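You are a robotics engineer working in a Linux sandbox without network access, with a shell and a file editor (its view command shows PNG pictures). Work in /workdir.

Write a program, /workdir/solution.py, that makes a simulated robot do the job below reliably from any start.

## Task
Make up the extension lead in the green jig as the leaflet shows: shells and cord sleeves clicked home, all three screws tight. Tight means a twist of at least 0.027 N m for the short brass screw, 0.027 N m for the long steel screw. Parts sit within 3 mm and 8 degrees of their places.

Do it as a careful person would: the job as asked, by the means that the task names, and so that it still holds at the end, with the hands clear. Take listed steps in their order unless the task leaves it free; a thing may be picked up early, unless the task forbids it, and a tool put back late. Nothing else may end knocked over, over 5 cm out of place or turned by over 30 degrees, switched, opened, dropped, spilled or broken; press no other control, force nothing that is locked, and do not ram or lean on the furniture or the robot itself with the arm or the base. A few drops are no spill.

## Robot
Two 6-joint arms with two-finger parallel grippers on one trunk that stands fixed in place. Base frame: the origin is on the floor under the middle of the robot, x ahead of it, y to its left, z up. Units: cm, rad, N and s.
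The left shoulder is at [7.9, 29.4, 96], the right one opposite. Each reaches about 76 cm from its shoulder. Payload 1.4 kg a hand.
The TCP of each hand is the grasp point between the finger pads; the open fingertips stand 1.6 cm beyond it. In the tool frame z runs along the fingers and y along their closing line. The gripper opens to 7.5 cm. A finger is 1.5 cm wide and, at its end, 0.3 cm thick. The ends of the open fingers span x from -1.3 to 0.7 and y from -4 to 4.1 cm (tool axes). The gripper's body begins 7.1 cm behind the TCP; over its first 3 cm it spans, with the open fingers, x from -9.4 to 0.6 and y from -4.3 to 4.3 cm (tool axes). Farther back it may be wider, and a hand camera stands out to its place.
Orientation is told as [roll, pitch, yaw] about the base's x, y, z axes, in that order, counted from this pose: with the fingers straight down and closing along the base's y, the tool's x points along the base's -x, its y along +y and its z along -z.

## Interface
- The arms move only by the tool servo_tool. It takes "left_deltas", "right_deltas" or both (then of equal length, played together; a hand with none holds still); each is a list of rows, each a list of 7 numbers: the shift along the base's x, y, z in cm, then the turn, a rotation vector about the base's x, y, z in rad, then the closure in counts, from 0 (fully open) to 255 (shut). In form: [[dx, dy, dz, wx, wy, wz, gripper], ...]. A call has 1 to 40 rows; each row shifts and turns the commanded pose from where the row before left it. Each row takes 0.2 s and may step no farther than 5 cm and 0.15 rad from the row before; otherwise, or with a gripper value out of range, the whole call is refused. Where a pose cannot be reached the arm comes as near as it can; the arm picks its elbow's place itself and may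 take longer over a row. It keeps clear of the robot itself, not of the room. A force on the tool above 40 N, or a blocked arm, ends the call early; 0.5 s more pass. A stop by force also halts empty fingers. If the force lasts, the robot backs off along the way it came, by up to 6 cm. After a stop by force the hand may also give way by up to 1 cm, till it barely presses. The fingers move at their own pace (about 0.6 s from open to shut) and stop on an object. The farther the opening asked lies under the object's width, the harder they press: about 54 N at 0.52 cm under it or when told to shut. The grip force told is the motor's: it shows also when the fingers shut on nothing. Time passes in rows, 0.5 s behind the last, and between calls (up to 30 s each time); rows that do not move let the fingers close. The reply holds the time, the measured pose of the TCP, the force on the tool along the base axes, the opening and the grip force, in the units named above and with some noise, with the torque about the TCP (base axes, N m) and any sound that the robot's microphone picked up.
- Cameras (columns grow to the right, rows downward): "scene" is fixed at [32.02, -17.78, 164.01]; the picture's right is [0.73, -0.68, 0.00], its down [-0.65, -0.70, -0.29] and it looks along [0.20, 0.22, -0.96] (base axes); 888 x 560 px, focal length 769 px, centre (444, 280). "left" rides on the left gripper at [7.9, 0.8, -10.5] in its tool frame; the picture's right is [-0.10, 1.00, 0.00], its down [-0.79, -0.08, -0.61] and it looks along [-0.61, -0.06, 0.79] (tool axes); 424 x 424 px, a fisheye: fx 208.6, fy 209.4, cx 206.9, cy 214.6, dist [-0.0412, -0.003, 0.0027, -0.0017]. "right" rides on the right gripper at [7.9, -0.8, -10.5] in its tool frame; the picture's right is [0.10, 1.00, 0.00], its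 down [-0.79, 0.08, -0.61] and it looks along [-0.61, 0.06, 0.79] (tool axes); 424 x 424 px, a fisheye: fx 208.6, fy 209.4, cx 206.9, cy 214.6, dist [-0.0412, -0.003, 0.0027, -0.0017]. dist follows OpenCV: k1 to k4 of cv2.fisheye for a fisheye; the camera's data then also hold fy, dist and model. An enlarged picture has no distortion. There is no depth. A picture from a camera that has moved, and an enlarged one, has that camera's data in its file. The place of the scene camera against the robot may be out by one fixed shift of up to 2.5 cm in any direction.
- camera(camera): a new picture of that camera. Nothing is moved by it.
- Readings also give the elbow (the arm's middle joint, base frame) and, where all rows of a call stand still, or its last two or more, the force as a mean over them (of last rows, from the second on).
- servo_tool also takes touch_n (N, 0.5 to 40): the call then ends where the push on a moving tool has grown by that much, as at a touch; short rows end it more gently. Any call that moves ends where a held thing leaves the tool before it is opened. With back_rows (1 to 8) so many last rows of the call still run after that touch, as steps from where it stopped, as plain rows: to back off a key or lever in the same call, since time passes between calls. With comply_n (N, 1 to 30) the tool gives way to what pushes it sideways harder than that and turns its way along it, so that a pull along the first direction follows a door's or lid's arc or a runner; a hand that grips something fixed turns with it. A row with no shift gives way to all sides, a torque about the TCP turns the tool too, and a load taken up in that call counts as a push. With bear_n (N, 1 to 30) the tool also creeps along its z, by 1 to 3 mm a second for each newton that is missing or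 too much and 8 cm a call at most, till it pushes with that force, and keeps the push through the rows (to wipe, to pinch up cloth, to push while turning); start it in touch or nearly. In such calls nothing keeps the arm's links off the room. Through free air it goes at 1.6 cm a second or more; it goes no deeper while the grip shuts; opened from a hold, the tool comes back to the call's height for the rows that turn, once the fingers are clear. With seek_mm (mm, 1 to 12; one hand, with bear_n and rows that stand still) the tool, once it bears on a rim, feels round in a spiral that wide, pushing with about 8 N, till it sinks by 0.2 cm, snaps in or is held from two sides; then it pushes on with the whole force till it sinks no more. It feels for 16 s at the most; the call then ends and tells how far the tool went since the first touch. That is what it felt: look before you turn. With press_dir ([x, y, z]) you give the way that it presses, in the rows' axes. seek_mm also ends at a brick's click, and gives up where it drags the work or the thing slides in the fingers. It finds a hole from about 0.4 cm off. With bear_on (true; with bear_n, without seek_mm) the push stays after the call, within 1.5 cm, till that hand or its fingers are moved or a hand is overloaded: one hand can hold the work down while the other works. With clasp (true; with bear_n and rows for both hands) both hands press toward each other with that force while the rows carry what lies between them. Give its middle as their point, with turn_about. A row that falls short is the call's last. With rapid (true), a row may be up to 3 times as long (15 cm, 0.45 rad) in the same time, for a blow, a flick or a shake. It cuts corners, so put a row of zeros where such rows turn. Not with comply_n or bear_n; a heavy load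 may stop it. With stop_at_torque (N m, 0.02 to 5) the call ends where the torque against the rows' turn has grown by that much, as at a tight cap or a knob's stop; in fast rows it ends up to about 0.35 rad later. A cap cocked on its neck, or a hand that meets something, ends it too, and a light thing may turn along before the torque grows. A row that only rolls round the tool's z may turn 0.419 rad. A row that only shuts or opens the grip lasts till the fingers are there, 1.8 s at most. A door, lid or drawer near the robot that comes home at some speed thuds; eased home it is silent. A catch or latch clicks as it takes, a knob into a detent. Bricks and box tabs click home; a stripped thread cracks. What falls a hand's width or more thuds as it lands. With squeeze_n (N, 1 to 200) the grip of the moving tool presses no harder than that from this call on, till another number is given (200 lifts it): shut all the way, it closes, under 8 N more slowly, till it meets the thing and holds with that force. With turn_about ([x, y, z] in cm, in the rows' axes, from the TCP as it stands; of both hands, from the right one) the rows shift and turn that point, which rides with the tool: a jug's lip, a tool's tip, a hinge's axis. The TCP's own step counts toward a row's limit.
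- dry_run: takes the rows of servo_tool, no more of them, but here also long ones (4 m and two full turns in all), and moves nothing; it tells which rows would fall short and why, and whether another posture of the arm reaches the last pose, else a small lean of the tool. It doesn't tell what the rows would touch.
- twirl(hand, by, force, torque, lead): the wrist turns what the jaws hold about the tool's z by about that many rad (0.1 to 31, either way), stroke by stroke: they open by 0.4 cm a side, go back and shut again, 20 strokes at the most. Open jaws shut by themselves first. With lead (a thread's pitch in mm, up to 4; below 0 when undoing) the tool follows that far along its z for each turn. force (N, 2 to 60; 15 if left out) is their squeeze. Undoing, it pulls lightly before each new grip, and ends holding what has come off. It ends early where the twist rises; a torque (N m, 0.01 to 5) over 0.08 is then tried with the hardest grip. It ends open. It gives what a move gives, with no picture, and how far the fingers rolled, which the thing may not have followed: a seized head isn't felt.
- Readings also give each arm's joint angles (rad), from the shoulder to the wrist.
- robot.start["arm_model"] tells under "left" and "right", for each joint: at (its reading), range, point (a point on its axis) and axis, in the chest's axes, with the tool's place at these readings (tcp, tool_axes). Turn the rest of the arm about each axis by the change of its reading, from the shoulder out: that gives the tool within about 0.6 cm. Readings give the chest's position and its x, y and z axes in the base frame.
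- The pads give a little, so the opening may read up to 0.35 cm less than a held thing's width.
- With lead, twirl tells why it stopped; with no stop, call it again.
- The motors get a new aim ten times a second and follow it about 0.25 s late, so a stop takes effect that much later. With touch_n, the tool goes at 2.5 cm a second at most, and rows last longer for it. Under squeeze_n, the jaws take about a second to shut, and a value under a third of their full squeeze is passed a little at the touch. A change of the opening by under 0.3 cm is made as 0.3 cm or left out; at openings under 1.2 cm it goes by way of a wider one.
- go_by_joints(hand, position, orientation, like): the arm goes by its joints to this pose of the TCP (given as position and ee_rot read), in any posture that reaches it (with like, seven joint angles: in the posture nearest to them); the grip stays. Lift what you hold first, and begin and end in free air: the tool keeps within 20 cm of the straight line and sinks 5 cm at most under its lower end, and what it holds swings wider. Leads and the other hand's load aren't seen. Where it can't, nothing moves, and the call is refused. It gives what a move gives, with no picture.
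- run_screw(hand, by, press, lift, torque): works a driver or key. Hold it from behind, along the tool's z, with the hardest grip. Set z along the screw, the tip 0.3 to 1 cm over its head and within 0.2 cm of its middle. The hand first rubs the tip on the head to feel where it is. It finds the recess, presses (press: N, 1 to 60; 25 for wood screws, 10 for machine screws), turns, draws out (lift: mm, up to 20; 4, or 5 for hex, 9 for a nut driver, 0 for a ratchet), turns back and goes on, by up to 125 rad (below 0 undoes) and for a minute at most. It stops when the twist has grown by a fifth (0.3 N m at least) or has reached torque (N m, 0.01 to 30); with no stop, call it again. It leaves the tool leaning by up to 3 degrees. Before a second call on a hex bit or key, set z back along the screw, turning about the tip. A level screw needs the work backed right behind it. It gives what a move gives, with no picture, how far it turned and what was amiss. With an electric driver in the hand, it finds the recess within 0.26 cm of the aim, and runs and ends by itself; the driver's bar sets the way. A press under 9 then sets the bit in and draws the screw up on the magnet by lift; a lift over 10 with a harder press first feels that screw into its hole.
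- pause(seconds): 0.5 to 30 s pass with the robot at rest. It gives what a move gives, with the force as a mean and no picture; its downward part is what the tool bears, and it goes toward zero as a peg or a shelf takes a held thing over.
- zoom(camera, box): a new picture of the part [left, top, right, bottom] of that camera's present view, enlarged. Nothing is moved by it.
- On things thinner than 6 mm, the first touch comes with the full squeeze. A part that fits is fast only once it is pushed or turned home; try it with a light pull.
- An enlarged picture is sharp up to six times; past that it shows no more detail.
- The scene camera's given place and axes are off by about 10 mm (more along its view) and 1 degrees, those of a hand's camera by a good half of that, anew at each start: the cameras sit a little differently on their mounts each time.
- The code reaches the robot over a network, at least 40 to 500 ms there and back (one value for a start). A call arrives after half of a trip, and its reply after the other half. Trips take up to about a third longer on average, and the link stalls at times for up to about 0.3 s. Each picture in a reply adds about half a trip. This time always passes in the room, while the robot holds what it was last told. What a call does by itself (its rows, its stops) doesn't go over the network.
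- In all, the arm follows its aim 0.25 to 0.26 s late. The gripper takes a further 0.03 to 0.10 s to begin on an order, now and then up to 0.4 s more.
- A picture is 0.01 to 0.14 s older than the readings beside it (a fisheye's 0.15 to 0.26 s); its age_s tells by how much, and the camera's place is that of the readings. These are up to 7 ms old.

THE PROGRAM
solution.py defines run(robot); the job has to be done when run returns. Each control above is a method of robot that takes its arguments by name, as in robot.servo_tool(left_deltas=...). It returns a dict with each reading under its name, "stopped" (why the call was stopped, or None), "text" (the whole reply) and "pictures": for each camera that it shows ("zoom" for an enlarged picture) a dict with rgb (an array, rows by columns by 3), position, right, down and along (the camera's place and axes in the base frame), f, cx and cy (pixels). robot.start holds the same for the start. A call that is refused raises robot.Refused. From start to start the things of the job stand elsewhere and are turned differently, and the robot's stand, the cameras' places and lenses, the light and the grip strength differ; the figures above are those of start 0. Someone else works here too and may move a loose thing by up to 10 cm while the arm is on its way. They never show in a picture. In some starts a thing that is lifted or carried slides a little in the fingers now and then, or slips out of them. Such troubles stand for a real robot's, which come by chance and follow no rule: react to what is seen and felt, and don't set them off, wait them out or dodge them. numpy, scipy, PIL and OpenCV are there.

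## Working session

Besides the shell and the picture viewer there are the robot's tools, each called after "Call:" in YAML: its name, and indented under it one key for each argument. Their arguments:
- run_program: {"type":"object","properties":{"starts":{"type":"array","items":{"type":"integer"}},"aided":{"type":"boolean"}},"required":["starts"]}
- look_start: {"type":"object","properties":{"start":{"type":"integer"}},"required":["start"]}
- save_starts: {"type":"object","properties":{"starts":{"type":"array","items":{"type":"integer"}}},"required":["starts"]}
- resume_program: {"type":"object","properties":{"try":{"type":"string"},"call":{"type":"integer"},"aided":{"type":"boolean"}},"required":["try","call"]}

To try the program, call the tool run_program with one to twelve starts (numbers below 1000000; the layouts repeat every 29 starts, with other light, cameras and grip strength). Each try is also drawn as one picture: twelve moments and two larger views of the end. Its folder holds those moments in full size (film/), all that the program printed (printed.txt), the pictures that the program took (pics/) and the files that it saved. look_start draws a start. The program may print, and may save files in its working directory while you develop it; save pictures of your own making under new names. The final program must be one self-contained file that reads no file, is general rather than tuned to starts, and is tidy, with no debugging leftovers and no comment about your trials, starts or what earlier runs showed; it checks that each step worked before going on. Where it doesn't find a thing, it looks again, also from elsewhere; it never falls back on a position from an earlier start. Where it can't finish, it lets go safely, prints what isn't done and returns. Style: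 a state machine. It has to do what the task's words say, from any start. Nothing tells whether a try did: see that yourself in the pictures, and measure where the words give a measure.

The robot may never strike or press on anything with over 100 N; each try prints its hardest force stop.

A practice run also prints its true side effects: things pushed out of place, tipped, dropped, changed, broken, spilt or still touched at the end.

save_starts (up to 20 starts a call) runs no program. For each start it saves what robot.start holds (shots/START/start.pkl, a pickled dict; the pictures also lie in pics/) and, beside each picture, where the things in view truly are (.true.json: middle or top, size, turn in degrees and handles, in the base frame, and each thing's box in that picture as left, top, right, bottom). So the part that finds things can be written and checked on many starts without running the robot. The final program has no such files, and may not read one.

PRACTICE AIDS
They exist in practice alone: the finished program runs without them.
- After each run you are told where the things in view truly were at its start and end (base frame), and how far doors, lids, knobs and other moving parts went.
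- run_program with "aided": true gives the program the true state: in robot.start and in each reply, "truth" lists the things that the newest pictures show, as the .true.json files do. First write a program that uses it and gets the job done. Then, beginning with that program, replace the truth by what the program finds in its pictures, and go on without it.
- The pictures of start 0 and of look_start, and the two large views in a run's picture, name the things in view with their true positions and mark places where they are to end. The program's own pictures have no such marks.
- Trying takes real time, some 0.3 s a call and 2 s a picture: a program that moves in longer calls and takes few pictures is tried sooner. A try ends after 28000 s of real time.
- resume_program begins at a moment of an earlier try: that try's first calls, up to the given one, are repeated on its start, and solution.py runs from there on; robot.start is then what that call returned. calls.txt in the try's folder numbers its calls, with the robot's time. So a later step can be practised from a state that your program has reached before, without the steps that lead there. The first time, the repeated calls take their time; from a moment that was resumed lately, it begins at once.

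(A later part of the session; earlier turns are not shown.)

Call:
run_program:
  starts: [175,176,178,179,181,182,184,185,188,190,192,193]

```text
start 175: the program ran to its end; ended at 10444 s after 5894 calls; force stops 0; side effects: none; picture: runs/090_start175/film.png
truly, at the start (base frame, cm): brass prong middle [49.4, 12.2, 73.3], turned 104.0 degrees; brass contact rail middle [48.8, 18.5, 74.3], turned -90.0 degrees; brass prong middle [45.7, 12.9, 73.3], turned -6.0 degrees; brass contact rail middle [54.1, 24.3, 73.5], turned 20.0 degrees; white lower shell middle [60.8, 9.5, 74.0], turned -90.0 degrees; cream lower shell middle [61.0, 18.5, 74.0], turned -90.0 degrees; white upper shell middle [54.6, 9.5, 74.0], turned -90.0 degrees; cream upper shell middle [57.1, 34.3, 73.1], turned 90.0 degrees; white cord sleeve middle [57.0, -16.1, 74.0], turned -90.0 degrees; black cord sleeve middle [51.2, -16.6, 74.0], turned -90.0 degrees; short brass screw middle [48.8, 24.6, 73.2], turned -109.0 degrees; yellow flat screwdriver middle [60.1, 26.8, 79.7], turned -90.0 degrees; green jig middle [53.8, -2.0, 74.4], turned -90.0 degrees; lead work board middle [53.8, -5.0, 74.6], turned -90.0 degrees; short grey cord middle [53.8, -29.6, 73.3]
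truly, at the end (base frame, cm): brass prong middle [58.7, -2.0, 75.0], turned -88.0 degrees; brass contact rail middle [51.0, -1.5, 75.2], turned -90.0 degrees; brass prong middle [56.8, -2.0, 75.0], turned -86.0 degrees; brass contact rail middle [52.9, -1.6, 75.2], turned -90.0 degrees; white lower shell middle [57.8, -4.2, 74.8], turned -91.0 degrees; cream lower shell middle [52.0, -2.0, 74.9], turned -90.0 degrees; white upper shell middle [57.8, -4.2, 75.5], turned -90.0 degrees; cream upper shell middle [52.0, -2.0, 75.9], turned -90.0 degrees; white cord sleeve middle [57.8, -5.6, 75.2], turned -90.0 degrees; black cord sleeve middle [52.0, -6.8, 75.3], turned -90.0 degrees; short brass screw middle [57.8, -3.8, 75.3], turned 69.0 degrees; long steel screw middle [52.0, -2.9, 75.6], turned 21.0 degrees; long steel screw middle [52.0, -0.1, 75.6], turned -27.0 degrees; yellow flat screwdriver middle [60.5, 27.0, 79.7], turned -93.0 degrees; short grey cord middle [52.8, -20.2, 73.6]; lead work board middle [54.3, -4.8, 74.6], turned -90.0 degrees
625 s, cream lower shell fitted
773 s, white lower shell fitted
940 s, prong fitted
1191 s, seat: the prong has shifted between the fingers
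1377 s, prong fitted
1456 s, rail fitted
1544 s, rail fitted
1620 s, black sleeve fitted
1721 s, white sleeve fitted
1870 s, cream upper shell fitted
2009 s, white upper shell fitted
2219 s, steel screw fitted
2429 s, steel screw fitted
2640 s, brass screw fitted
3326 s, steel screw tight
3895 s, steel screw tight
4995 s, tighten: the screwdriver sits askew in the grip
6461 s, tighten: the screwdriver sits askew in the grip
8046 s, tighten: the screwdriver sits askew in the grip
9685 s, brass screw tight
10150 s, stow: the screwdriver does not go in
The extension lead is made up.

start 176: the program ran to its end; ended at 4854 s after 2370 calls; force stops 0; side effects: none; picture: runs/090_start176/film.png
truly, at the start (base frame, cm): brass prong middle [36.1, 15.5, 72.2], turned 44.0 degrees; brass contact rail middle [44.7, 16.8, 73.5], turned 109.0 degrees; brass prong middle [36.5, 11.7, 72.3], turned 6.0 degrees; brass contact rail middle [40.3, 18.5, 74.3], turned -90.0 degrees; white lower shell middle [55.8, 9.5, 74.0], turned -90.0 degrees; cream lower shell middle [56.0, 18.5, 74.0], turned -90.0 degrees; white upper shell middle [49.6, 9.5, 74.0], turned -90.0 degrees; cream upper shell middle [49.3, 18.5, 73.6], turned -90.0 degrees; white cord sleeve middle [52.0, -16.1, 74.0], turned -90.0 degrees; black cord sleeve middle [46.2, -16.6, 74.0], turned -90.0 degrees; short brass screw middle [53.6, 29.9, 73.2], turned 179.0 degrees; long steel screw middle [39.2, 29.2, 73.2], turned 80.0 degrees; long steel screw middle [49.7, 31.8, 72.2], turned 99.0 degrees; yellow flat screwdriver middle [55.1, 26.8, 79.7], turned -90.0 degrees; green jig middle [48.8, -2.0, 74.4], turned -90.0 degrees; lead work board middle [48.8, -5.0, 74.6], turned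 -90.0 degrees
truly, at the end (base frame, cm): brass prong middle [52.9, -2.3, 75.0], turned -91.0 degrees; brass contact rail middle [47.1, -1.7, 75.2], turned 89.0 degrees; brass prong middle [51.0, -2.2, 75.0], turned -92.0 degrees; brass contact rail middle [45.2, -1.7, 75.2], turned 89.0 degrees; white lower shell middle [51.9, -4.5, 74.8], turned -91.0 degrees; cream lower shell middle [46.2, -2.2, 74.9], turned -91.0 degrees; white upper shell middle [51.9, -4.5, 75.5], turned -91.0 degrees; cream upper shell middle [46.2, -2.2, 75.9], turned -91.0 degrees; white cord sleeve middle [51.9, -5.8, 75.2], turned -89.0 degrees; black cord sleeve middle [46.1, -7.0, 75.3], turned -91.0 degrees; short brass screw middle [51.9, -4.1, 75.3], turned 68.0 degrees; long steel screw middle [46.2, -0.3, 75.6], turned -112.0 degrees; long steel screw middle [46.1, -3.1, 75.6], turned -48.0 degrees; yellow flat screwdriver middle [55.2, 26.9, 79.7], turned -109.0 degrees; short grey cord middle [47.8, -20.4, 73.6]; orange tester screwdriver middle [63.0, 30.1, 72.6], turned -12.0 degrees
673 s, cream lower shell fitted
811 s, press: the white lower shell has been moved
884 s, white lower shell fitted
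1005 s, prong fitted
1353 s, prong fitted
1454 s, rail fitted
1523 s, rail fitted
1610 s, black sleeve fitted
1694 s, white sleeve fitted
1840 s, cream upper shell fitted
1972 s, white upper shell fitted
2171 s, steel screw fitted
2358 s, steel screw fitted
2660 s, brass screw fitted
3459 s, steel screw tight
4033 s, steel screw tight
4662 s, brass screw tight
The extension lead is made up.

start 178: the program ran to its end; ended at 5415 s after 2758 calls; force stops 0; side effects: none; picture: runs/090_start178/film.png
truly, at the start (base frame, cm): brass prong middle [31.4, 4.7, 72.2], turned -56.0 degrees; brass contact rail middle [36.9, 6.6, 73.5], turned -91.0 degrees; brass prong middle [31.4, -9.3, 72.3], turned -33.0 degrees; brass contact rail middle [37.6, 17.2, 72.2], turned 166.0 degrees; white lower shell middle [50.8, -5.5, 74.0], turned -90.0 degrees; cream lower shell middle [51.0, 3.5, 74.0], turned -90.0 degrees; white upper shell middle [44.6, -5.5, 74.0], turned -90.0 degrees; cream upper shell middle [43.5, 2.9, 73.6], turned -52.0 degrees; white cord sleeve middle [47.0, -31.1, 74.0], turned -90.0 degrees; black cord sleeve middle [41.2, -31.6, 74.0], turned -90.0 degrees; yellow flat screwdriver middle [50.1, 11.8, 79.7], turned -90.0 degrees; green jig middle [43.8, -17.0, 74.4], turned -90.0 degrees; lead work board middle [43.8, -20.0, 74.6], turned -90.0 degrees; orange tester screwdriver middle [58.0, 15.1, 72.6], turned -12.0 degrees; short grey cord middle [43.8, -44.6, 73.3]; extension lead leaflet middle [66.2, -21.4, 84.4], turned -88.0 degrees
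truly, at the end (base frame, cm): brass prong middle [48.1, -16.8, 75.0], turned -91.0 degrees; brass contact rail middle [42.3, -16.3, 75.2], turned -90.0 degrees; brass prong middle [46.2, -16.8, 75.0], turned -91.0 degrees; brass contact rail middle [40.4, -16.3, 75.2], turned -91.0 degrees; white lower shell middle [47.1, -19.1, 74.8], turned -91.0 degrees; cream lower shell middle [41.3, -16.8, 74.9], turned -90.0 degrees; white upper shell middle [47.1, -19.1, 75.5], turned -91.0 degrees; cream upper shell middle [41.3, -16.8, 75.9], turned -91.0 degrees; white cord sleeve middle [47.1, -20.4, 75.2], turned -89.0 degrees; black cord sleeve middle [41.3, -21.7, 75.3], turned -87.0 degrees; short grey cord middle [43.8, -34.7, 73.6]; green jig middle [43.9, -16.8, 74.4], turned -90.0 degrees; lead work board middle [43.9, -19.9, 74.6], turned -90.0 degrees; yellow flat screwdriver middle [50.2, 11.9, 79.7], turned -123.0 degrees; extension cord middle [38.2, 43.2, 67.3]; steel pliers middle [50.2, 53.2, 80.9], turned -90.0 degrees
truly, parts that move: pliers handle turns from 0 (shut) to 36 (open) degrees: 0 at the start, 0 to 0 on the way, 0 at the end; outlet switch turns from -12 (shut) to 12 (open) degrees: -12 at the start, -12 to -12 on the way, -12 at the end
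643 s, cream lower shell fitted
768 s, white lower shell fitted
887 s, prong fitted
1204 s, prong fitted
1283 s, rail fitted
1326 s, pick: the left hand is held up
1536 s, rail fitted
1643 s, black sleeve fitted
1726 s, white sleeve fitted
1760 s, pick: the cream upper shell has slipped out
1916 s, cream upper shell fitted
2024 s, white upper shell fitted
2228 s, steel screw fitted
2422 s, steel screw fitted
2748 s, brass screw fitted
3504 s, steel screw tight
4163 s, steel screw tight
5277 s, brass screw tight
The extension lead is made up.

start 179: the program ran to its end; ended at 6210 s after 3429 calls; force stops 0; side effects: none; picture: runs/090_start179/film.png
truly, at the start (base frame, cm): brass prong middle [46.1, -2.4, 73.3], turned -117.0 degrees; brass contact rail middle [48.5, 17.8, 73.1], turned 52.0 degrees; brass prong middle [41.4, 0.1, 72.3], turned -32.0 degrees; brass contact rail middle [42.0, 12.6, 72.2], turned 85.0 degrees; white lower shell middle [60.8, -5.5, 74.0], turned -90.0 degrees; cream lower shell middle [61.0, 3.5, 74.0], turned -90.0 degrees; white upper shell middle [54.6, -5.5, 74.0], turned -90.0 degrees; cream upper shell middle [54.3, 3.5, 73.6], turned -90.0 degrees; white cord sleeve middle [57.0, -31.1, 74.0], turned -90.0 degrees; black cord sleeve middle [51.2, -31.6, 74.0], turned -90.0 degrees; long steel screw middle [57.6, 16.6, 72.2], turned -35.0 degrees; green jig middle [53.8, -17.0, 74.4], turned -90.0 degrees; lead work board middle [53.8, -20.0, 74.6], turned -90.0 degrees; extension cord middle [48.2, 43.2, 67.3]; pliers handle middle [59.7, 54.4, 81.0], turned to 0.0 degrees (shut 0.0, open 36.0); steel pliers middle [60.2, 53.2, 80.9], turned -90.0 degrees
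truly, at the end (base frame, cm): brass prong middle [57.6, -17.1, 75.0], turned -87.0 degrees; brass contact rail middle [51.9, -16.6, 75.2], turned -90.0 degrees; brass prong middle [55.8, -17.1, 75.0], turned -91.0 degrees; brass contact rail middle [50.0, -16.6, 75.2], turned -90.0 degrees; white lower shell middle [56.7, -19.4, 74.8], turned -91.0 degrees; cream lower shell middle [50.9, -17.1, 74.9], turned -90.0 degrees; white upper shell middle [56.7, -19.4, 75.5], turned -91.0 degrees; cream upper shell middle [50.9, -17.1, 75.9], turned -91.0 degrees; white cord sleeve middle [56.7, -20.7, 75.2], turned -88.0 degrees; black cord sleeve middle [50.9, -21.9, 75.3], turned -90.0 degrees; short brass screw middle [56.7, -18.9, 75.3], turned -70.0 degrees; long steel screw middle [50.9, -18.0, 75.6], turned -24.0 degrees; long steel screw middle [50.9, -15.2, 75.6], turned -23.0 degrees; short grey cord middle [52.8, -35.3, 73.6]; green jig middle [53.5, -17.1, 74.4], turned -91.0 degrees; lead work board middle [53.9, -20.0, 74.6], turned -90.0 degrees
truly, parts that move: pliers handle turns from 0 (shut) to 36 (open) degrees: 0 at the start, 0 to 0 on the way, 0 at the end
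641 s, cream lower shell fitted
751 s, white lower shell fitted
882 s, prong fitted
992 s, prong fitted
1160 s, rail fitted
1344 s, rail fitted
1420 s, check: the black sleeve does not sit in its place
1533 s, check: the black sleeve does not sit in its place
1631 s, black sleeve fitted
1733 s, white sleeve fitted
1982 s, cream upper shell fitted
2083 s, white upper shell fitted
2137 s, pick: the fingers missed the steel screw
2453 s, steel screw fitted
2501 s, pick: the fingers missed the steel screw
2888 s, steel screw fitted
3186 s, brass screw fitted
3780 s, steel screw tight
4471 s, steel screw tight
6000 s, brass screw tight
The extension lead is made up.

start 181: the program ran to its end; ended at 6986 s after 3742 calls; force stops 0; side effects: none; picture: runs/090_start181/film.png
truly, at the start (base frame, cm): brass prong middle [45.1, 3.6, 73.8], turned 152.0 degrees; brass contact rail middle [46.4, 11.0, 73.5], turned 75.0 degrees; brass prong middle [45.1, -1.6, 73.3], turned -96.0 degrees; brass contact rail middle [43.8, 31.0, 72.5], turned 36.0 degrees; white lower shell middle [60.8, 4.5, 74.0], turned -90.0 degrees; cream lower shell middle [61.0, 13.5, 74.0], turned -90.0 degrees; white upper shell middle [54.6, 4.5, 74.0], turned -90.0 degrees; cream upper shell middle [54.3, 13.5, 73.6], turned -90.0 degrees; white cord sleeve middle [57.0, -21.1, 74.0], turned -90.0 degrees; black cord sleeve middle [51.2, -21.6, 74.0], turned -90.0 degrees; short brass screw middle [59.0, 32.1, 72.2], turned -176.0 degrees; long steel screw middle [43.9, 25.7, 72.2], turned 144.0 degrees; long steel screw middle [55.2, 29.7, 72.2], turned -60.0 degrees; yellow flat screwdriver middle [60.1, 21.8, 79.7], turned -90.0 degrees; green jig middle [53.8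, -7.0, 74.4], turned -90.0 degrees; lead work board middle [53.8, -10.0, 74.6], turned -90.0 degrees
truly, at the end (base frame, cm): brass prong middle [55.7, -7.3, 75.0], turned -89.0 degrees; brass contact rail middle [51.7, -6.9, 75.2], turned 91.0 degrees; brass prong middle [57.5, -7.3, 75.0], turned -89.0 degrees; brass contact rail middle [49.8, -6.9, 75.2], turned -89.0 degrees; white lower shell middle [56.6, -9.6, 74.8], turned -90.0 degrees; cream lower shell middle [50.8, -7.4, 74.9], turned -89.0 degrees; white upper shell middle [56.6, -9.6, 75.5], turned -90.0 degrees; cream upper shell middle [50.8, -7.4, 75.9], turned -89.0 degrees; white cord sleeve middle [56.6, -10.9, 75.2], turned -92.0 degrees; black cord sleeve middle [50.9, -12.3, 75.3], turned -89.0 degrees; short brass screw middle [56.6, -9.1, 75.3], turned -110.0 degrees; long steel screw middle [50.8, -8.3, 75.6], turned -19.0 degrees; long steel screw middle [50.8, -5.5, 75.6], turned -157.0 degrees; short grey cord middle [52.1, -25.6, 73.6]; yellow flat screwdriver middle [60.3, 21.7, 79.7], turned -112.0 degrees; lead work board middle [53.5, -10.1, 74.6], turned -91.0 degrees
651 s, cream lower shell fitted
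815 s, white lower shell fitted
1140 s, prong fitted
1209 s, free: the fingers missed the prong
1669 s, prong fitted
1747 s, rail fitted
1843 s, rail fitted
1973 s, seat: the black sleeve is not where it was
2099 s, check: the black sleeve does not sit in its place
2244 s, check: the black sleeve does not sit in its place
2358 s, seat: the black sleeve is not where it was
2475 s, check: the black sleeve does not sit in its place
2600 s, check: the black sleeve does not sit in its place
2630 s, black sleeve fitted
2762 s, white sleeve fitted
2939 s, cream upper shell fitted
3176 s, white upper shell fitted
3224 s, pick: the fingers missed the steel screw
3606 s, steel screw fitted
3920 s, steel screw fitted
3978 s, pick: the fingers missed the brass screw
4394 s, brass screw fitted
5046 s, steel screw tight
5721 s, steel screw tight
6794 s, brass screw tight
The extension lead is made up.

start 182: the program ran to its end; ended at 5356 s after 2821 calls; force stops 0; side effects: el screw0 on the floor; picture: runs/090_start182/film.png
truly, at the start (base frame, cm): brass prong middle [37.3, -1.1, 73.3], turned 70.0 degrees; brass contact rail middle [42.0, 11.7, 73.5], turned -115.0 degrees; brass prong middle [32.7, -4.7, 72.9], turned 174.0 degrees; brass contact rail middle [35.3, 8.5, 74.3], turned -90.0 degrees; white lower shell middle [50.8, -0.5, 74.0], turned -90.0 degrees; cream lower shell middle [51.0, 8.5, 74.0], turned -90.0 degrees; white upper shell middle [44.6, -0.5, 74.0], turned -90.0 degrees; cream upper shell middle [36.6, 35.2, 72.6], turned -64.0 degrees; white cord sleeve middle [47.0, -26.1, 74.0], turned -90.0 degrees; black cord sleeve middle [41.2, -26.6, 74.0], turned -90.0 degrees; yellow flat screwdriver middle [50.1, 16.8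, 79.7], turned -90.0 degrees; green jig middle [43.8, -12.0, 74.4], turned -90.0 degrees; lead work board middle [43.8, -15.0, 74.6], turned -90.0 degrees; short grey cord middle [43.8, -39.6, 73.3]; extension lead leaflet middle [66.1, -16.2, 84.4], turned -91.0 degrees; orange tester screwdriver middle [58.0, 20.1, 72.6], turned -12.0 degrees
truly, at the end (base frame, cm): brass contact rail middle [42.0, -11.6, 75.2], turned -91.0 degrees; brass prong middle [45.9, -12.1, 75.0], turned -90.0 degrees; brass contact rail middle [40.1, -11.5, 75.2], turned -90.0 degrees; white lower shell middle [46.8, -14.3, 74.8], turned -90.0 degrees; cream lower shell middle [41.0, -12.0, 74.9], turned -91.0 degrees; white upper shell middle [46.8, -14.3, 75.5], turned -90.0 degrees; cream upper shell middle [41.0, -12.0, 75.9], turned -90.0 degrees; white cord sleeve middle [46.8, -15.7, 75.2], turned -90.0 degrees; black cord sleeve middle [41.0, -16.9, 75.3], turned -85.0 degrees; short grey cord middle [43.7, -29.9, 73.6]; yellow flat screwdriver middle [50.1, 16.8, 79.7], turned -90.0 degrees; lead work board middle [43.8, -15.0, 74.6], turned -90.0 degrees; green jig middle [43.6, -12.1, 74.4], turned -91.0 degrees; three-way socket block middle [58.7, 32.3, 73.0], turned -171.0 degrees; extension cord middle [38.2, 48.2, 67.3]; orange tester screwdriver middle [58.0, 20.1, 72.6], turned -12.0 degrees
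truly, parts that move: right box flap turns from 0 (shut) to 212 (open) degrees: 212 at the start, 212 to 212 on the way, 212 at the end; outlet switch turns from -12 (shut) to 12 (open) degrees: -12 at the start, -12 to -12 on the way, -12 at the end; pliers handle turns from 0 (shut) to 36 (open) degrees: 0 at the start, 0 to 0 on the way, 0 at the end; lamp switch turns from -12 (shut) to 12 (open) degrees: -12 at the start, -12 to -12 on the way, -12 at the end
685 s, cream lower shell fitted
828 s, white lower shell fitted
948 s, prong fitted
1153 s, prong fitted
1237 s, rail fitted
1321 s, rail fitted
1437 s, black sleeve fitted
1532 s, white sleeve fitted
1791 s, cream upper shell fitted
1902 s, white upper shell fitted
2084 s, steel screw fitted
2417 s, steel screw fitted
2582 s, pick: the fingers missed the brass screw
2980 s, find: no brass screw is to be seen
3097 s, find: no brass screw is to be seen
3298 s, find: no brass screw is to be seen
3625 s, find: no brass screw is to be seen
3870 s, find: no brass screw is to be seen
4141 s, find: no brass screw is to be seen
4432 s, find: no brass screw is to be seen
4716 s, find: no brass screw is to be seen
5044 s, find: no brass screw is to be seen
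5347 s, find: no brass screw is to be seen
Not done (no brass screw is to be seen): brass screw not fitted, steel screw not tight, steel screw not tight.

start 184: the program ran to its end; ended at 4332 s after 2337 calls; force stops 0; side effects: none; picture: runs/090_start184/film.png
truly, at the start (base frame, cm): brass prong middle [39.0, 4.7, 73.3], turned -122.0 degrees; brass contact rail middle [44.3, 35.7, 72.5], turned -88.0 degrees; brass prong middle [36.9, 25.2, 72.3], turned -70.0 degrees; brass contact rail middle [44.4, 26.5, 74.4], turned -170.0 degrees; white lower shell middle [55.8, 9.5, 74.0], turned -90.0 degrees; cream lower shell middle [56.0, 18.5, 74.0], turned -90.0 degrees; white upper shell middle [49.6, 9.5, 74.0], turned -90.0 degrees; cream upper shell middle [49.3, 18.5, 73.6], turned -90.0 degrees; white cord sleeve middle [52.0, -16.1, 74.0], turned -90.0 degrees; black cord sleeve middle [46.2, -16.6, 74.0], turned -90.0 degrees; short brass screw middle [52.3, 32.2, 72.2], turned 75.0 degrees; long steel screw middle [50.9, 43.0, 72.2], turned -26.0 degrees; long steel screw middle [45.5, 22.9, 73.2], turned -77.0 degrees; yellow flat screwdriver middle [55.1, 26.8, 79.7], turned -90.0 degrees; green jig middle [48.8, -2.0, 74.4], turned -90.0 degrees; lead work board middle [48.8, -5.0, 74.6], turned -90.0 degrees
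truly, at the end (base frame, cm): brass prong middle [52.9, -2.2, 75.0], turned -91.0 degrees; brass contact rail middle [45.2, -1.7, 75.2], turned -91.0 degrees; brass prong middle [51.1, -2.2, 75.0], turned -91.0 degrees; brass contact rail middle [47.1, -1.7, 75.2], turned 89.0 degrees; white lower shell middle [51.9, -4.5, 74.8], turned -92.0 degrees; cream lower shell middle [46.2, -2.1, 74.9], turned -91.0 degrees; white upper shell middle [51.9, -4.5, 75.5], turned -91.0 degrees; cream upper shell middle [46.2, -2.1, 75.9], turned -91.0 degrees; white cord sleeve middle [51.9, -5.8, 75.2], turned -91.0 degrees; black cord sleeve middle [46.1, -6.9, 75.3], turned -91.0 degrees; short brass screw middle [51.9, -4.0, 75.3], turned 26.0 degrees; long steel screw middle [46.2, -0.2, 75.6], turned 67.0 degrees; long steel screw middle [46.2, -3.0, 75.6], turned -26.0 degrees; yellow flat screwdriver middle [55.2, 26.8, 79.7], turned -109.0 degrees; short grey cord middle [48.0, -20.4, 73.6]; orange tester screwdriver middle [63.0, 30.1, 72.6], turned -12.0 degrees
586 s, cream lower shell fitted
724 s, white lower shell fitted
941 s, prong fitted
1043 s, prong fitted
1118 s, rail fitted
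1204 s, rail fitted
1293 s, black sleeve fitted
1438 s, white sleeve fitted
1568 s, cream upper shell fitted
1708 s, white upper shell fitted
1894 s, steel screw fitted
2004 s, lay: the left hand is held up
2252 s, steel screw fitted
2437 s, brass screw fitted
3192 s, steel screw tight
3615 s, steel screw tight
4171 s, brass screw tight
The extension lead is made up.

start 185: the program ran to its end; ended at 5265 s after 3039 calls; force stops 0; side effects: none; picture: runs/090_start185/film.png
truly, at the start (base frame, cm): brass prong middle [55.7, -1.1, 73.3], turned 134.0 degrees; brass contact rail middle [56.7, 8.6, 73.5], turned -96.0 degrees; brass prong middle [42.4, 16.3, 72.3], turned -48.0 degrees; brass contact rail middle [47.0, 0.8, 73.5], turned 138.0 degrees; white lower shell middle [60.8, -5.5, 74.0], turned -90.0 degrees; cream lower shell middle [61.0, 3.5, 74.0], turned -90.0 degrees; white upper shell middle [54.6, -5.5, 74.0], turned -90.0 degrees; cream upper shell middle [52.9, 23.3, 72.6], turned -151.0 degrees; white cord sleeve middle [57.0, -31.1, 74.0], turned -90.0 degrees; black cord sleeve middle [51.2, -31.6, 74.0], turned -90.0 degrees; short brass screw middle [44.1, 20.3, 72.2], turned 129.0 degrees; long steel screw middle [49.9, 16.1, 72.2], turned 75.0 degrees; long steel screw middle [46.4, 13.6, 73.2], turned -49.0 degrees; green jig middle [53.8, -17.0, 74.4], turned -90.0 degrees; lead work board middle [53.8, -20.0, 74.6], turned -90.0 degrees; short grey cord middle [53.8, -44.6, 73.3]
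truly, at the end (base frame, cm): brass prong middle [57.9, -17.4, 75.0], turned -89.0 degrees; brass contact rail middle [52.1, -16.8, 75.2], turned -91.0 degrees; brass prong middle [56.0, -17.3, 75.0], turned -91.0 degrees; brass contact rail middle [50.2, -16.8, 75.2], turned -91.0 degrees; white lower shell middle [56.9, -19.6, 74.8], turned -91.0 degrees; cream lower shell middle [51.2, -17.3, 74.9], turned -91.0 degrees; white upper shell middle [56.9, -19.6, 75.5], turned -91.0 degrees; cream upper shell middle [51.2, -17.3, 75.9], turned -91.0 degrees; white cord sleeve middle [56.9, -21.0, 75.2], turned -91.0 degrees; black cord sleeve middle [51.1, -22.1, 75.3], turned -90.0 degrees; short brass screw middle [57.0, -19.2, 75.3], turned 23.0 degrees; long steel screw middle [51.2, -15.4, 75.6], turned -135.0 degrees; long steel screw middle [51.2, -18.2, 75.6], turned -69.0 degrees; short grey cord middle [53.2, -35.3, 73.6]; green jig middle [53.8, -17.4, 74.4], turned -91.0 degrees; lead work board middle [53.8, -20.0, 74.6], turned -90.0 degrees
601 s, cream lower shell fitted
709 s, white lower shell fitted
930 s, prong fitted
1163 s, prong fitted
1266 s, rail fitted
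1440 s, rail fitted
1517 s, check: the black sleeve does not sit in its place
1637 s, check: the black sleeve does not sit in its place
1854 s, press: the black sleeve does not click
1947 s, check: the black sleeve does not sit in its place
2037 s, check: the black sleeve does not sit in its place
2133 s, black sleeve fitted
2225 s, white sleeve fitted
2466 s, cream upper shell fitted
2560 s, white upper shell fitted
2586 s, pick: the steel screw is not where it was
2795 s, steel screw fitted
2837 s, pick: the fingers missed the steel screw
3058 s, steel screw fitted
3359 s, brass screw fitted
3860 s, steel screw tight
4278 s, steel screw tight
4748 s, brass screw tight
5116 s, stow: the screwdriver does not go in
The extension lead is made up.

start 188: the program ran to its end; ended at 4705 s after 2424 calls; force stops 0; side effects: none; picture: runs/090_start188/film.png
truly, at the start (base frame, cm): brass prong middle [50.0, -3.7, 73.8], turned 34.0 degrees; brass contact rail middle [48.8, 3.5, 74.3], turned -90.0 degrees; brass prong middle [42.1, -1.8, 72.4], turned 72.0 degrees; brass contact rail middle [46.5, 21.5, 72.5], turned -29.0 degrees; white lower shell middle [60.8, -5.5, 74.0], turned -90.0 degrees; cream lower shell middle [61.0, 3.5, 74.0], turned -90.0 degrees; white upper shell middle [54.6, -5.5, 74.0], turned -90.0 degrees; cream upper shell middle [54.3, 3.5, 73.6], turned -90.0 degrees; white cord sleeve middle [57.0, -31.1, 74.0], turned -90.0 degrees; black cord sleeve middle [51.2, -31.6, 74.0], turned -90.0 degrees; green jig middle [53.8, -17.0, 74.4], turned -90.0 degrees; lead work board middle [53.8, -20.0, 74.6], turned -90.0 degrees; pliers handle middle [59.7, 54.4, 81.0], turned to 0.0 degrees (shut 0.0, open 36.0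); steel pliers middle [60.2, 53.2, 80.9], turned -90.0 degrees; extension cord middle [48.2, 43.2, 67.3]; black screwdriver middle [61.6, 62.0, 81.4], turned 95.0 degrees
truly, at the end (base frame, cm): brass prong middle [56.0, -17.0, 75.0], turned -90.0 degrees; brass contact rail middle [50.2, -16.5, 75.2], turned -91.0 degrees; brass prong middle [57.9, -17.0, 75.0], turned -90.0 degrees; brass contact rail middle [52.1, -16.5, 75.2], turned 89.0 degrees; white lower shell middle [57.0, -19.3, 74.8], turned -90.0 degrees; cream lower shell middle [51.2, -17.0, 74.9], turned -91.0 degrees; white upper shell middle [57.0, -19.3, 75.5], turned -91.0 degrees; cream upper shell middle [51.2, -17.0, 75.9], turned -91.0 degrees; white cord sleeve middle [56.9, -20.6, 75.2], turned -93.0 degrees; black cord sleeve middle [51.1, -21.8, 75.3], turned -87.0 degrees; short grey cord middle [53.6, -34.9, 73.6]; green jig middle [53.8, -17.0, 74.4], turned -91.0 degrees; lead work board middle [53.8, -20.0, 74.6], turned -90.0 degrees; yellow flat screwdriver middle [60.4, 11.7, 79.7], turned -116.0 degrees; extension cord middle [48.2, 43.2, 67.3]; pliers handle middle [59.7, 54.4, 81.0], turned to 0.0 degrees (shut 0.0, open 36.0)
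truly, parts that move: pliers handle turns from 0 (shut) to 36 (open) degrees: 0 at the start, 0 to 0 on the way, 0 at the end; outlet switch turns from -12 (shut) to 12 (open) degrees: -12 at the start, -12 to -12 on the way, -12 at the end
600 s, cream lower shell fitted
768 s, white lower shell fitted
1122 s, prong fitted
1426 s, prong fitted
1522 s, rail fitted
1694 s, rail fitted
1815 s, black sleeve fitted
1996 s, white sleeve fitted
2119 s, cream upper shell fitted
2227 s, white upper shell fitted
2451 s, steel screw fitted
2516 s, route: the steel screw is not where it was
2747 s, steel screw fitted
2935 s, brass screw fitted
3509 s, steel screw tight
3953 s, steel screw tight
4574 s, brass screw tight
The extension lead is made up.

start 190: the program ran to its end; ended at 8327 s after 4507 calls; force stops 0; side effects: none; picture: runs/090_start190/film.png
truly, at the start (base frame, cm): brass prong middle [41.6, 7.1, 72.3], turned 80.0 degrees; brass contact rail middle [50.5, 41.3, 72.5], turned 35.0 degrees; brass prong middle [49.8, 17.5, 73.3], turned 119.0 degrees; brass contact rail middle [50.3, 28.7, 73.5], turned 12.0 degrees; white lower shell middle [60.8, 14.5, 74.0], turned -90.0 degrees; cream lower shell middle [61.0, 23.5, 74.0], turned -90.0 degrees; white upper shell middle [54.6, 14.5, 74.0], turned -90.0 degrees; cream upper shell middle [54.3, 23.5, 73.6], turned -90.0 degrees; white cord sleeve middle [57.0, -11.1, 74.0], turned -90.0 degrees; black cord sleeve middle [51.2, -11.6, 74.0], turned -90.0 degrees; short brass screw middle [57.2, 37.9, 72.2], turned 62.0 degrees; long steel screw middle [48.5, 47.1, 72.2], turned -30.0 degrees; long steel screw middle [50.7, 25.2, 73.2], turned -133.0 degrees; green jig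 middle [53.8, 3.0, 74.4], turned -90.0 degrees; lead work board middle [53.8, 0.0, 74.6], turned -90.0 degrees; yellow flat screwdriver middle [60.1, 31.8, 79.7], turned -90.0 degrees
truly, at the end (base frame, cm): brass contact rail middle [50.5, 3.4, 75.2], turned -92.0 degrees; white lower shell middle [57.1, 0.4, 74.8], turned -92.0 degrees; cream lower shell middle [51.4, 2.8, 74.9], turned -92.0 degrees; white upper shell middle [57.1, 0.4, 75.5], turned -92.0 degrees; cream upper shell middle [51.4, 2.8, 75.9], turned -92.0 degrees; white cord sleeve middle [57.1, -0.9, 75.2], turned -90.0 degrees; black cord sleeve middle [51.2, -2.0, 75.3], turned -92.0 degrees; short brass screw middle [57.1, 0.9, 75.3], turned 95.0 degrees; long steel screw middle [51.4, 1.9, 75.6], turned -64.0 degrees; long steel screw middle [51.5, 4.7, 75.6], turned 71.0 degrees; yellow flat screwdriver middle [60.4, 31.9, 79.7], turned -63.0 degrees; short grey cord middle [52.7, -15.5, 73.6]; green jig middle [54.0, 2.7, 74.4], turned -92.0 degrees; orange tester screwdriver middle [68.0, 35.1, 72.6], turned -12.0 degrees; lead work board middle [54.1, 0.1, 74.6], turned -90.0 degrees; white plug middle [72.2, 32.9, 74.0], turned 161.0 degrees
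635 s, cream lower shell fitted
762 s, white lower shell fitted
871 s, prong fitted
1124 s, prong fitted
1217 s, rail fitted
1311 s, rail fitted
1386 s, black sleeve fitted
1539 s, white sleeve fitted
1675 s, cream upper shell fitted
1799 s, white upper shell fitted
1995 s, steel screw fitted
2203 s, steel screw fitted
2430 s, brass screw fitted
3024 s, steel screw tight
4464 s, tighten: the screwdriver sits askew in the grip
5594 s, steel screw tight
6473 s, tighten: the right hand is held up
7921 s, brass screw tight
The extension lead is made up.

start 192: the program ran to its end; ended at 4265 s after 2132 calls; force stops 0; side effects: none; picture: runs/090_start192/film.png
truly, at the start (base frame, cm): brass prong middle [44.6, 3.2, 73.3], turned 165.0 degrees; brass contact rail middle [45.4, 26.4, 72.5], turned 180.0 degrees; brass prong middle [40.6, 1.0, 74.2], turned -137.0 degrees; brass contact rail middle [40.3, 8.5, 74.3], turned -90.0 degrees; white lower shell middle [55.8, -0.5, 74.0], turned -90.0 degrees; cream lower shell middle [56.0, 8.5, 74.0], turned -90.0 degrees; white upper shell middle [49.6, -0.5, 74.0], turned -90.0 degrees; cream upper shell middle [49.3, 8.5, 73.6], turned -90.0 degrees; white cord sleeve middle [52.0, -26.1, 74.0], turned -90.0 degrees; black cord sleeve middle [46.2, -26.6, 74.0], turned -90.0 degrees; short brass screw middle [44.6, 11.8, 73.2], turned 7.0 degrees; long steel screw middle [41.4, 13.8, 73.2], turned -98.0 degrees; long steel screw middle [43.1, 17.4, 73.2], turned -68.0 degrees; green jig middle [48.8, -12.0, 74.4], turned -90.0 degrees; lead work board middle [48.8, -15.0, 74.6], turned -90.0 degrees; yellow flat screwdriver middle [55.1, 16.8, 79.7], turned -90.0 degrees
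truly, at the end (base frame, cm): brass prong middle [51.1, -11.9, 75.0], turned -91.0 degrees; brass contact rail middle [47.2, -11.5, 75.2], turned 90.0 degrees; brass prong middle [53.0, -12.0, 75.0], turned -90.0 degrees; brass contact rail middle [45.3, -11.5, 75.2], turned -90.0 degrees; white lower shell middle [52.1, -14.2, 74.8], turned -91.0 degrees; cream lower shell middle [46.3, -12.0, 74.9], turned -90.0 degrees; white upper shell middle [52.1, -14.2, 75.5], turned -90.0 degrees; cream upper shell middle [46.3, -12.0, 75.9], turned -90.0 degrees; white cord sleeve middle [52.0, -15.5, 75.2], turned -91.0 degrees; black cord sleeve middle [46.3, -16.8, 75.3], turned -87.0 degrees; short grey cord middle [48.7, -29.8, 73.6]; yellow flat screwdriver middle [55.2, 16.8, 79.7], turned -117.0 degrees; lead work board middle [48.8, -15.0, 74.6], turned -90.0 degrees; green jig middle [48.9, -12.0, 74.4], turned -90.0 degrees; extension cord middle [43.2, 48.2, 67.3]; three-way socket block middle [63.7, 32.3, 73.0], turned -171.0 degrees
587 s, cream lower shell fitted
720 s, white lower shell fitted
760 s, pick: the fingers missed the prong
919 s, prong fitted
1124 s, prong fitted
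1199 s, rail fitted
1293 s, check: the rail does not sit in its place
1326 s, rail fitted
1452 s, black sleeve fitted
1556 s, white sleeve fitted
1663 s, cream upper shell fitted
1768 s, white upper shell fitted
1970 s, steel screw fitted
2263 s, steel screw fitted
2313 s, free: the brass screw has slipped out
2528 s, brass screw fitted
3101 s, steel screw tight
3497 s, steel screw tight
4152 s, brass screw tight
The extension lead is made up.

start 193: the program ran to its end; ended at 6651 s after 3097 calls; force stops 4, the hardest at 40 N; side effects: none; picture: runs/090_start193/film.png
truly, at the start (base frame, cm): brass prong middle [45.2, 3.4, 73.3], turned 50.0 degrees; brass contact rail middle [50.9, 22.0, 72.2], turned 0.0 degrees; brass prong middle [38.5, -4.5, 73.3], turned -93.0 degrees; brass contact rail middle [42.0, 6.7, 73.5], turned -100.0 degrees; white lower shell middle [55.8, -0.5, 74.0], turned -90.0 degrees; cream lower shell middle [56.0, 8.5, 74.0], turned -90.0 degrees; white upper shell middle [49.6, -0.5, 74.0], turned -90.0 degrees; cream upper shell middle [49.3, 8.5, 73.6], turned -90.0 degrees; white cord sleeve middle [52.0, -26.1, 74.0], turned -90.0 degrees; black cord sleeve middle [46.2, -26.6, 74.0], turned -90.0 degrees; long steel screw middle [40.8, 25.8, 72.2], turned 131.0 degrees; pliers handle middle [54.7, 59.4, 81.0], turned to 0.0 degrees (shut 0.0, open 36.0); green jig middle [48.8, -12.0, 74.4], turned -90.0 degrees; steel pliers middle [55.2, 58.2, 80.9], turned -90.0 degrees; lead work board middle [48.8, -15.0, 74.6], turned -90.0 degrees; extension cord middle [43.2, 48.2, 67.3]
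truly, at the end (base frame, cm): brass prong middle [53.0, -12.0, 75.0], turned -89.0 degrees; brass contact rail middle [47.2, -11.5, 75.2], turned -90.0 degrees; brass prong middle [51.1, -12.0, 75.0], turned -90.0 degrees; brass contact rail middle [45.3, -11.6, 75.2], turned -90.0 degrees; white lower shell middle [52.1, -14.2, 74.8], turned -90.0 degrees; cream lower shell middle [46.3, -12.0, 74.9], turned -90.0 degrees; white upper shell middle [52.1, -14.2, 75.5], turned -90.0 degrees; cream upper shell middle [46.3, -12.0, 75.9], turned -90.0 degrees; white cord sleeve middle [52.1, -15.6, 75.2], turned -89.0 degrees; black cord sleeve middle [46.3, -16.8, 75.3], turned -90.0 degrees; long steel screw middle [52.4, 39.2, 72.2], turned -73.0 degrees; long steel screw middle [46.3, -12.9, 75.9], turned 68.0 degrees; short grey cord middle [49.2, -29.4, 73.6]; yellow flat screwdriver middle [55.1, 16.8, 79.7], turned -90.0 degrees; lead work board middle [48.8, -15.0, 74.6], turned -90.0 degrees; green jig middle [48.9, -12.0, 74.4], turned -90.0 degrees
truly, parts that move: pliers handle turns from 0 (shut) to 36 (open) degrees: 0 at the start, 0 to 0 on the way, 0 at the end; right box flap turns from 0 (shut) to 212 (open) degrees: 212 at the start, 212 to 212 on the way, 212 at the end; outlet switch turns from -12 (shut) to 12 (open) degrees: -12 at the start, -12 to -12 on the way, -12 at the end; lamp switch turns from -12 (shut) to 12 (open) degrees: -12 at the start, -12 to -12 on the way, -12 at the end
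828 s, cream lower shell fitted
945 s, white lower shell fitted
1189 s, prong fitted
1341 s, pick: the prong is not where it was
1509 s, lay: the prong has shifted between the fingers
1961 s, prong fitted
2063 s, rail fitted
2256 s, rail fitted
2372 s, press: the black sleeve has been moved
2469 s, black sleeve fitted
2580 s, white sleeve fitted
2694 s, cream upper shell fitted
2822 s, white upper shell fitted
3113 s, steel screw fitted
3486 s, find: no steel screw is to be seen
3807 s, pick: the fingers missed the steel screw
4244 s, pick: the steel screw is not where it was
4968 s, find: no steel screw is to be seen
5698 s, find: no steel screw is to be seen
5901 s, pick: the steel screw is not where it was
6298 s, pick: the fingers missed the steel screw
6404 s, pick: the fingers missed the steel screw
6470 s, pick: the steel screw is not where it was
6536 s, pick: the steel screw is not where it was
6639 s, pick: the fingers missed the steel screw
Not done (the fingers missed the steel screw): steel screw not fitted, brass screw not fitted, steel screw not tight.
```

```bash
cd /workdir; for d in runs/090_*; do n=$(wc -l < $d/calls.txt); echo $d $n $(ls $d/pics | wc -l) $(stat -c %y $d/printed.txt | cut -c12-19) $(stat -c %y $d/pics/000_scene.png 2>/dev/null| cut -c12-19); done; ls runs/090_start193 | head; grep -n -i -E "force|stop" runs/090_start193/calls.txt | head; awk '$2>2380 && $2<2640' runs/090_start182/calls.txt | head -5; head -3 runs/090_start182/calls.txt; for d in runs/089_*; do echo $d $(stat -c %y $d/log.txt | cut -c12-19); done
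```

```text
runs/090_start175 5894 1534 11:21:43 00:00:00
runs/090_start176 2370 932 10:25:29 00:00:00
runs/090_start178 2758 1010 10:32:36 00:00:00
runs/090_start179 3429 1184 10:40:58 00:00:00
runs/090_start181 3742 1432 10:44:58 00:00:00
runs/090_start182 2821 2518 10:30:00 00:00:00
runs/090_start184 2337 914 10:20:47 00:00:00
runs/090_start185 3039 1216 10:31:59 00:00:00
runs/090_start188 2424 940 10:25:00 00:00:00
runs/090_start190 4507 1242 10:56:02 00:00:00
runs/090_start192 2132 890 10:18:55 00:00:00
runs/090_start193 3097 2562 10:48:58 00:00:00
calls.txt
film
film.png
pics
printed.txt
solution.py
1141 2380.3 s servo_tool
1142 2386.8 s servo_tool
1143 2391.1 s servo_tool
1144 2392.9 s servo_tool
1145 2393.2 s zoom
1 2.9 s servo_tool
2 4.3 s servo_tool
3 4.6 s zoom
runs/089_start133 09:01:09
runs/089_start134 08:45:28
runs/089_start135 08:45:24
runs/089_start136 08:45:01
runs/089_start157 08:45:29
```

View /workdir/runs/090_start193/film.png

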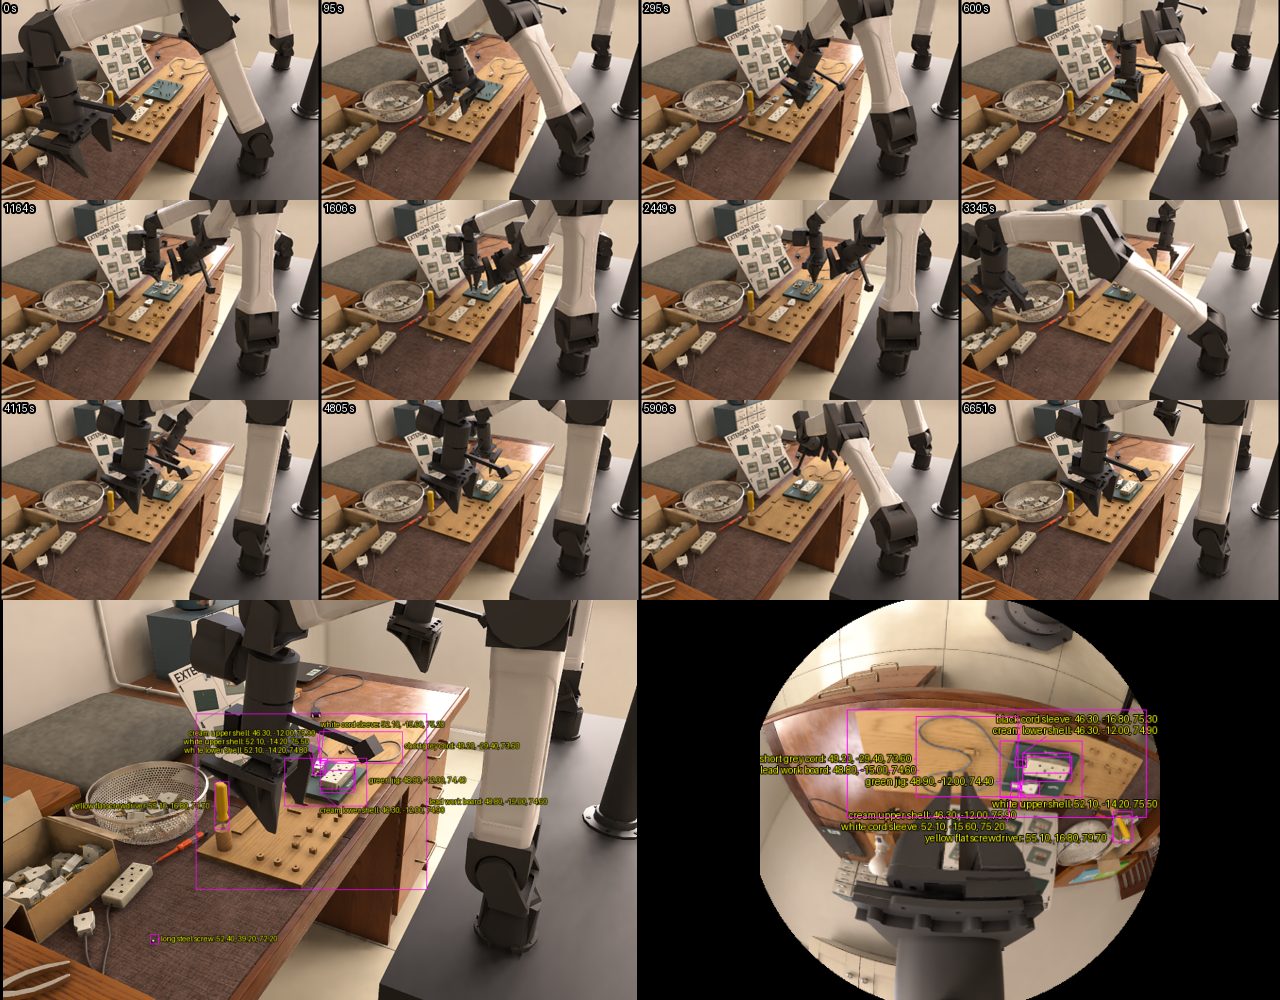

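```bash
cd /workdir; grep -n "TILES\b" src/*.py | cut -c1-200; cat src/search.py | sed -n 1,69p; sed -n 40,62p src/detect.py; grep -n "def locate" -A32 src/detect.py; grep -n "def clues" -A40 src/detect.py
```

```text
src/job.py:137:        self.overview = self.overview or self.scan([tile for tile in TILES if -45 < tile[0] < 0 and tile[1] < 7])
src/job.py:151:        distances = np.linalg.norm((TILES - self.last_seen.get(self.wanted, SCATTER))[:, :2], axis=1)
src/job.py:153:            if self.locate(self.wanted, self.scan([tile for tile, d in zip(TILES, distances) if near < d <= far])):
src/search.py:8:TILES = np.array([(x, y, 0) for x in np.arange(-52, 29, TILE) for y in np.arange(-10, 15, TILE)])
from cell import *

# ---------------------------------------------------------------- getting to know the work place

SEEKING = ((0.55, 0.5, 1.3, 1.1), (0.3, 0.5, 1.3, 1.1), (0.8, 0.5, 1.3, 1.1), (0.55, 0.2, 1.4, 1.1), (0.55, 0.7, 1.0, 1.0),
           (0.1, 0.3, 1.3, 1.0), (0.9, 0.3, 1.3, 1.0))
TILE, TILE_RADIUS = 8.0, 7.3
TILES = np.array([(x, y, 0) for x in np.arange(-52, 29, TILE) for y in np.arange(-10, 15, TILE)])


class Finder(Cell):
    def register(self, arm):
        """Calibrate the hand's camera and find the board with it."""
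        if not any(self.calibrate_camera(arm) for _ in range(2)):
            arm.camera.T = arm.told_mount
            arm.camera.doubt((0.3, 0.3, 0.5, 0.008, 0.008, 0.008), anew=True)
        for turn, *rest in SEEKING:
            arm.follow([np.array([-SIDES[arm.side] * turn - 0.1 * (arm.side == "left"), *rest, 0, 0])])
            if self.find_board(arm):
                return
        raise Stuck("the %s camera does not find the jig" % arm.side)

    def learn_arm(self, arm, points):
        """Look at places on the board from several sides, so that the filter learns the arm's offsets; tells whether it could."""
        rays, seen = [], 0
        for point in np.array(points, float):
            far = not rays
            _, T = self.vantage(arm, point, 26 if far else 21, rays)
            if T is not None:
                self.go(arm, T)
                rays.append(unit(point - arm.camera.world[:3, 3]))
                seen += self.look(arm, point, 13 if far else 9, search=True)
        return seen >= 2

    def still(self, arm, point, radius):
        """A picture that keeps its place when the hand moves on, with what of the hands could stand in its way."""
        shot = arm.picture(point, radius)
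        shot.camera.attach(None)
        shot.camera.doubt((0.06, 0.06, 0.08, 0.002, 0.002, 0.002))
        shot.hands = [Body(b.world, b.solid) for b in self.screens if b not in self.things]
        return shot

    def scan(self, tiles):
        """A picture from above of each of these places."""
        shots, left = [], list(tiles)
        while left:
            first = min(left, key=lambda tile: tile[0])
            middle = np.mean([tile for tile in left if np.abs(tile - first).max() < 2.1 * TILE and tile[0] < first[0] + 1.1 * TILE], axis=0)
            views = [(*self.vantage(arm, point, distance, above=0.5), arm) for arm in self.arms.values() if arm.held is None
                     for point, distance in ((middle, 29), (first, 24))]
            views = [(cost + k % 2, T, arm) for k, (cost, T, arm) in enumerate(views) if T is not None]
            if not views:
                left = [tile for tile in left if tile is not first]
                continue
            _, T, arm = min(views, key=lambda view: view[0])
            arm.grip(OPEN)
            self.go(arm, T)
            self.look(arm, np.clip(middle, (-27, -4, 0), (27, 4, 0)), 14)
            eye, rest = arm.camera.world[:3, 3], []
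            hands = [(b.world, b.solid) for b in arm.fingers + self.other(arm).bodies]
            for tile in left:
                p = unit(apply(inv(arm.camera.world), tile))
                good = p[2] > 0.78 and unit(eye - tile)[2] > 0.8 and self.visible(eye, tile + box(-4.5, 4.5, -4.5, 4.5, 0, 0), hands) == 1
                if good or tile is first:
                    shots.append((tile, self.still(arm, tile, TILE_RADIUS)))
                else:
                    rest.append(tile)
            left = rest
        return shots
    if metal == "brass":
        plane = np.minimum(yellow - red - 0.02, 1.5 * yellow) / 0.13 * free_of(covered)
    else:
        brush = disc(0.35 * shot.f / np.linalg.norm(point - shot.camera.world[:3, 3]))
        round_about = cv2.morphologyEx(red, cv2.MORPH_OPEN, brush)
        thin = np.maximum(cv2.morphologyEx(red, cv2.MORPH_BLACKHAT, brush) * (red > GREEN), (red - round_about - 0.07) * (round_about < GREEN))
        plane = np.minimum(np.minimum(thin - 0.025, 0.03 - red), -0.05 - yellow) / 0.07 * free_of(covered)
        for lid in (b for b in covered if b.solid is SOLIDS["cream upper shell"] and b.parent is not None):
            shade = 1 - image[..., 0] / (cv2.morphologyEx(image[..., 0], cv2.MORPH_CLOSE, brush) + 1)
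            bare = ~free_of([Body(lid.world, LID_TOP)]) & free_of([b for b in covered if lid.parent not in b.line() or b.parent is lid])
            plane = np.where(bare, (shade - 0.1) / 0.15, plane)
    return np.tanh(np.maximum(plane, 0)).astype(np.float32)


def core(solid):
    """Steps from the solid's middle along its length, with weights: positive inside it, negative just past its ends."""
    half = np.eye(3)[np.argmax(solid.high - solid.low)] * (solid.high - solid.middle)
    shares = np.r_[np.linspace(-0.85, 0.85, 12), np.outer(1 + np.array([0.3, 0.6]) / half.max(), (1, -1)).ravel()]
    return np.outer(shares, half), np.where(np.abs(shares) < 1, 1 / 12, -0.17)


def template(shot, solid, T, count=70):
    """Points of the solid's picture about its middle's, each with a map's number and a weight: edges, then inside and outside."""
279:    def locate(self, kind, shots, count=1):
280-        """Add up to that many parts of the kind to the known ones, by the clues in the pictures."""
281-        found, tried = [], []
282-        for R, point, ray in self.clues(kind, shots) if count > 0 else ():
283-            if len(found) == count or len(tried) > count + 5:
284-                break
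285-            if all(np.linalg.norm(point - old) > 0.8 for old in tried) and all(b.solid.distance(apply(inv(b.T), [point]))[0] > 0.35 for b in found):
286-                tried.append(point)
287-                part = self.examine(self.level_guesses(kind, R, point, ray))
288-                if part is None:
289-                    self.false_leads.append((kind, point))
290-                else:
291-                    found.append(part)
292-        return found
168:    def clues(self, kind, shots):
169-        """Guesses (rotation, point, line of sight) at where a part of that kind lies, the likeliest first."""
170-        found, height = [], self.heights()
171-        for tile, shot in shots:
172-            covered = self.masks(kind) + shot.hands
173-            plane = tint(shot, METALS.get(kind), tile, covered)
174-            if kind not in METALS or cv2.blur(plane, (4, 4)).max() > 0.4:
175-                maps = strange_edges(shot, [b for b in self.obstacles(self.room, self.jig_slab) if b not in covered], covered) + [plane]
176-                for score, pixel, R in matches(shot, maps, kind, tile, TILE / 2 + 0.3, 3):
177-                    ray = unit(shot.rays(pixel))
178-                    point = self.resting(kind, R, shot.on_level(pixel, 0), ray, height).middle
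179-                    if point[1] > TABLE_EDGE - 0.5 and score > (0.12 if kind in METALS else 0.33):
180-                        refuted = sum(old == kind and np.linalg.norm(point - place) < 0.8 for old, place in self.false_leads)
181-                        found.append((score * 0.4 ** refuted, R, point, ray))
182-        self.note("clues", kind, [(int(100 * c[0]), *map(int, c[2][:2])) for c in sorted(found, key=lambda clue: -clue[0])[:6]])
183-        return [clue[1:] for clue in sorted(found, key=lambda clue: -clue[0])]
184-
185-    def close_ups(self, part):
186-        """Pictures of a part's place from near by: from above, and from two other sides."""
187-        rays, point = [], part.middle
188-        points = apply(part.world, part.solid.outline[::len(part.solid.outline) // 20]) + 0.15 * UP
189-        for _ in range(3):
190-            views = [(*self.vantage(arm, point, 16 + part.solid.radius, rays, points=points), arm) for arm in self.arms.values() if arm.held is None]
191-            _, T, arm = min(views, key=lambda view: view[0] + 0.3 * (np.abs(view[2].q - PARKED).max() < 0.1))
192-            if T is None:
193-                return
194-            arm.grip(OPEN)
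195-            self.go(arm, T)
196-            self.look(arm, np.clip(point, (-35, -9, 0), (35, 9, 0)), 9)
197-            rays.append(unit(point - arm.camera.world[:3, 3]))
198-            yield self.still(arm, point, part.solid.radius + 1.4)
199-
200-    def best_pose(self, guesses, shots):
201-        """The evidence for the best of the guessed parts, and that part, fitted to the pictures."""
202-        cameras = [shot.camera for shot in shots[1:]]
203-
204-        def views(part):
205-            return [(shot, [part], self.obstacles(self.room, self.jig_slab) + shot.hands) for shot in shots]
206-
207-        tried = []
208-        for part in guesses:
```

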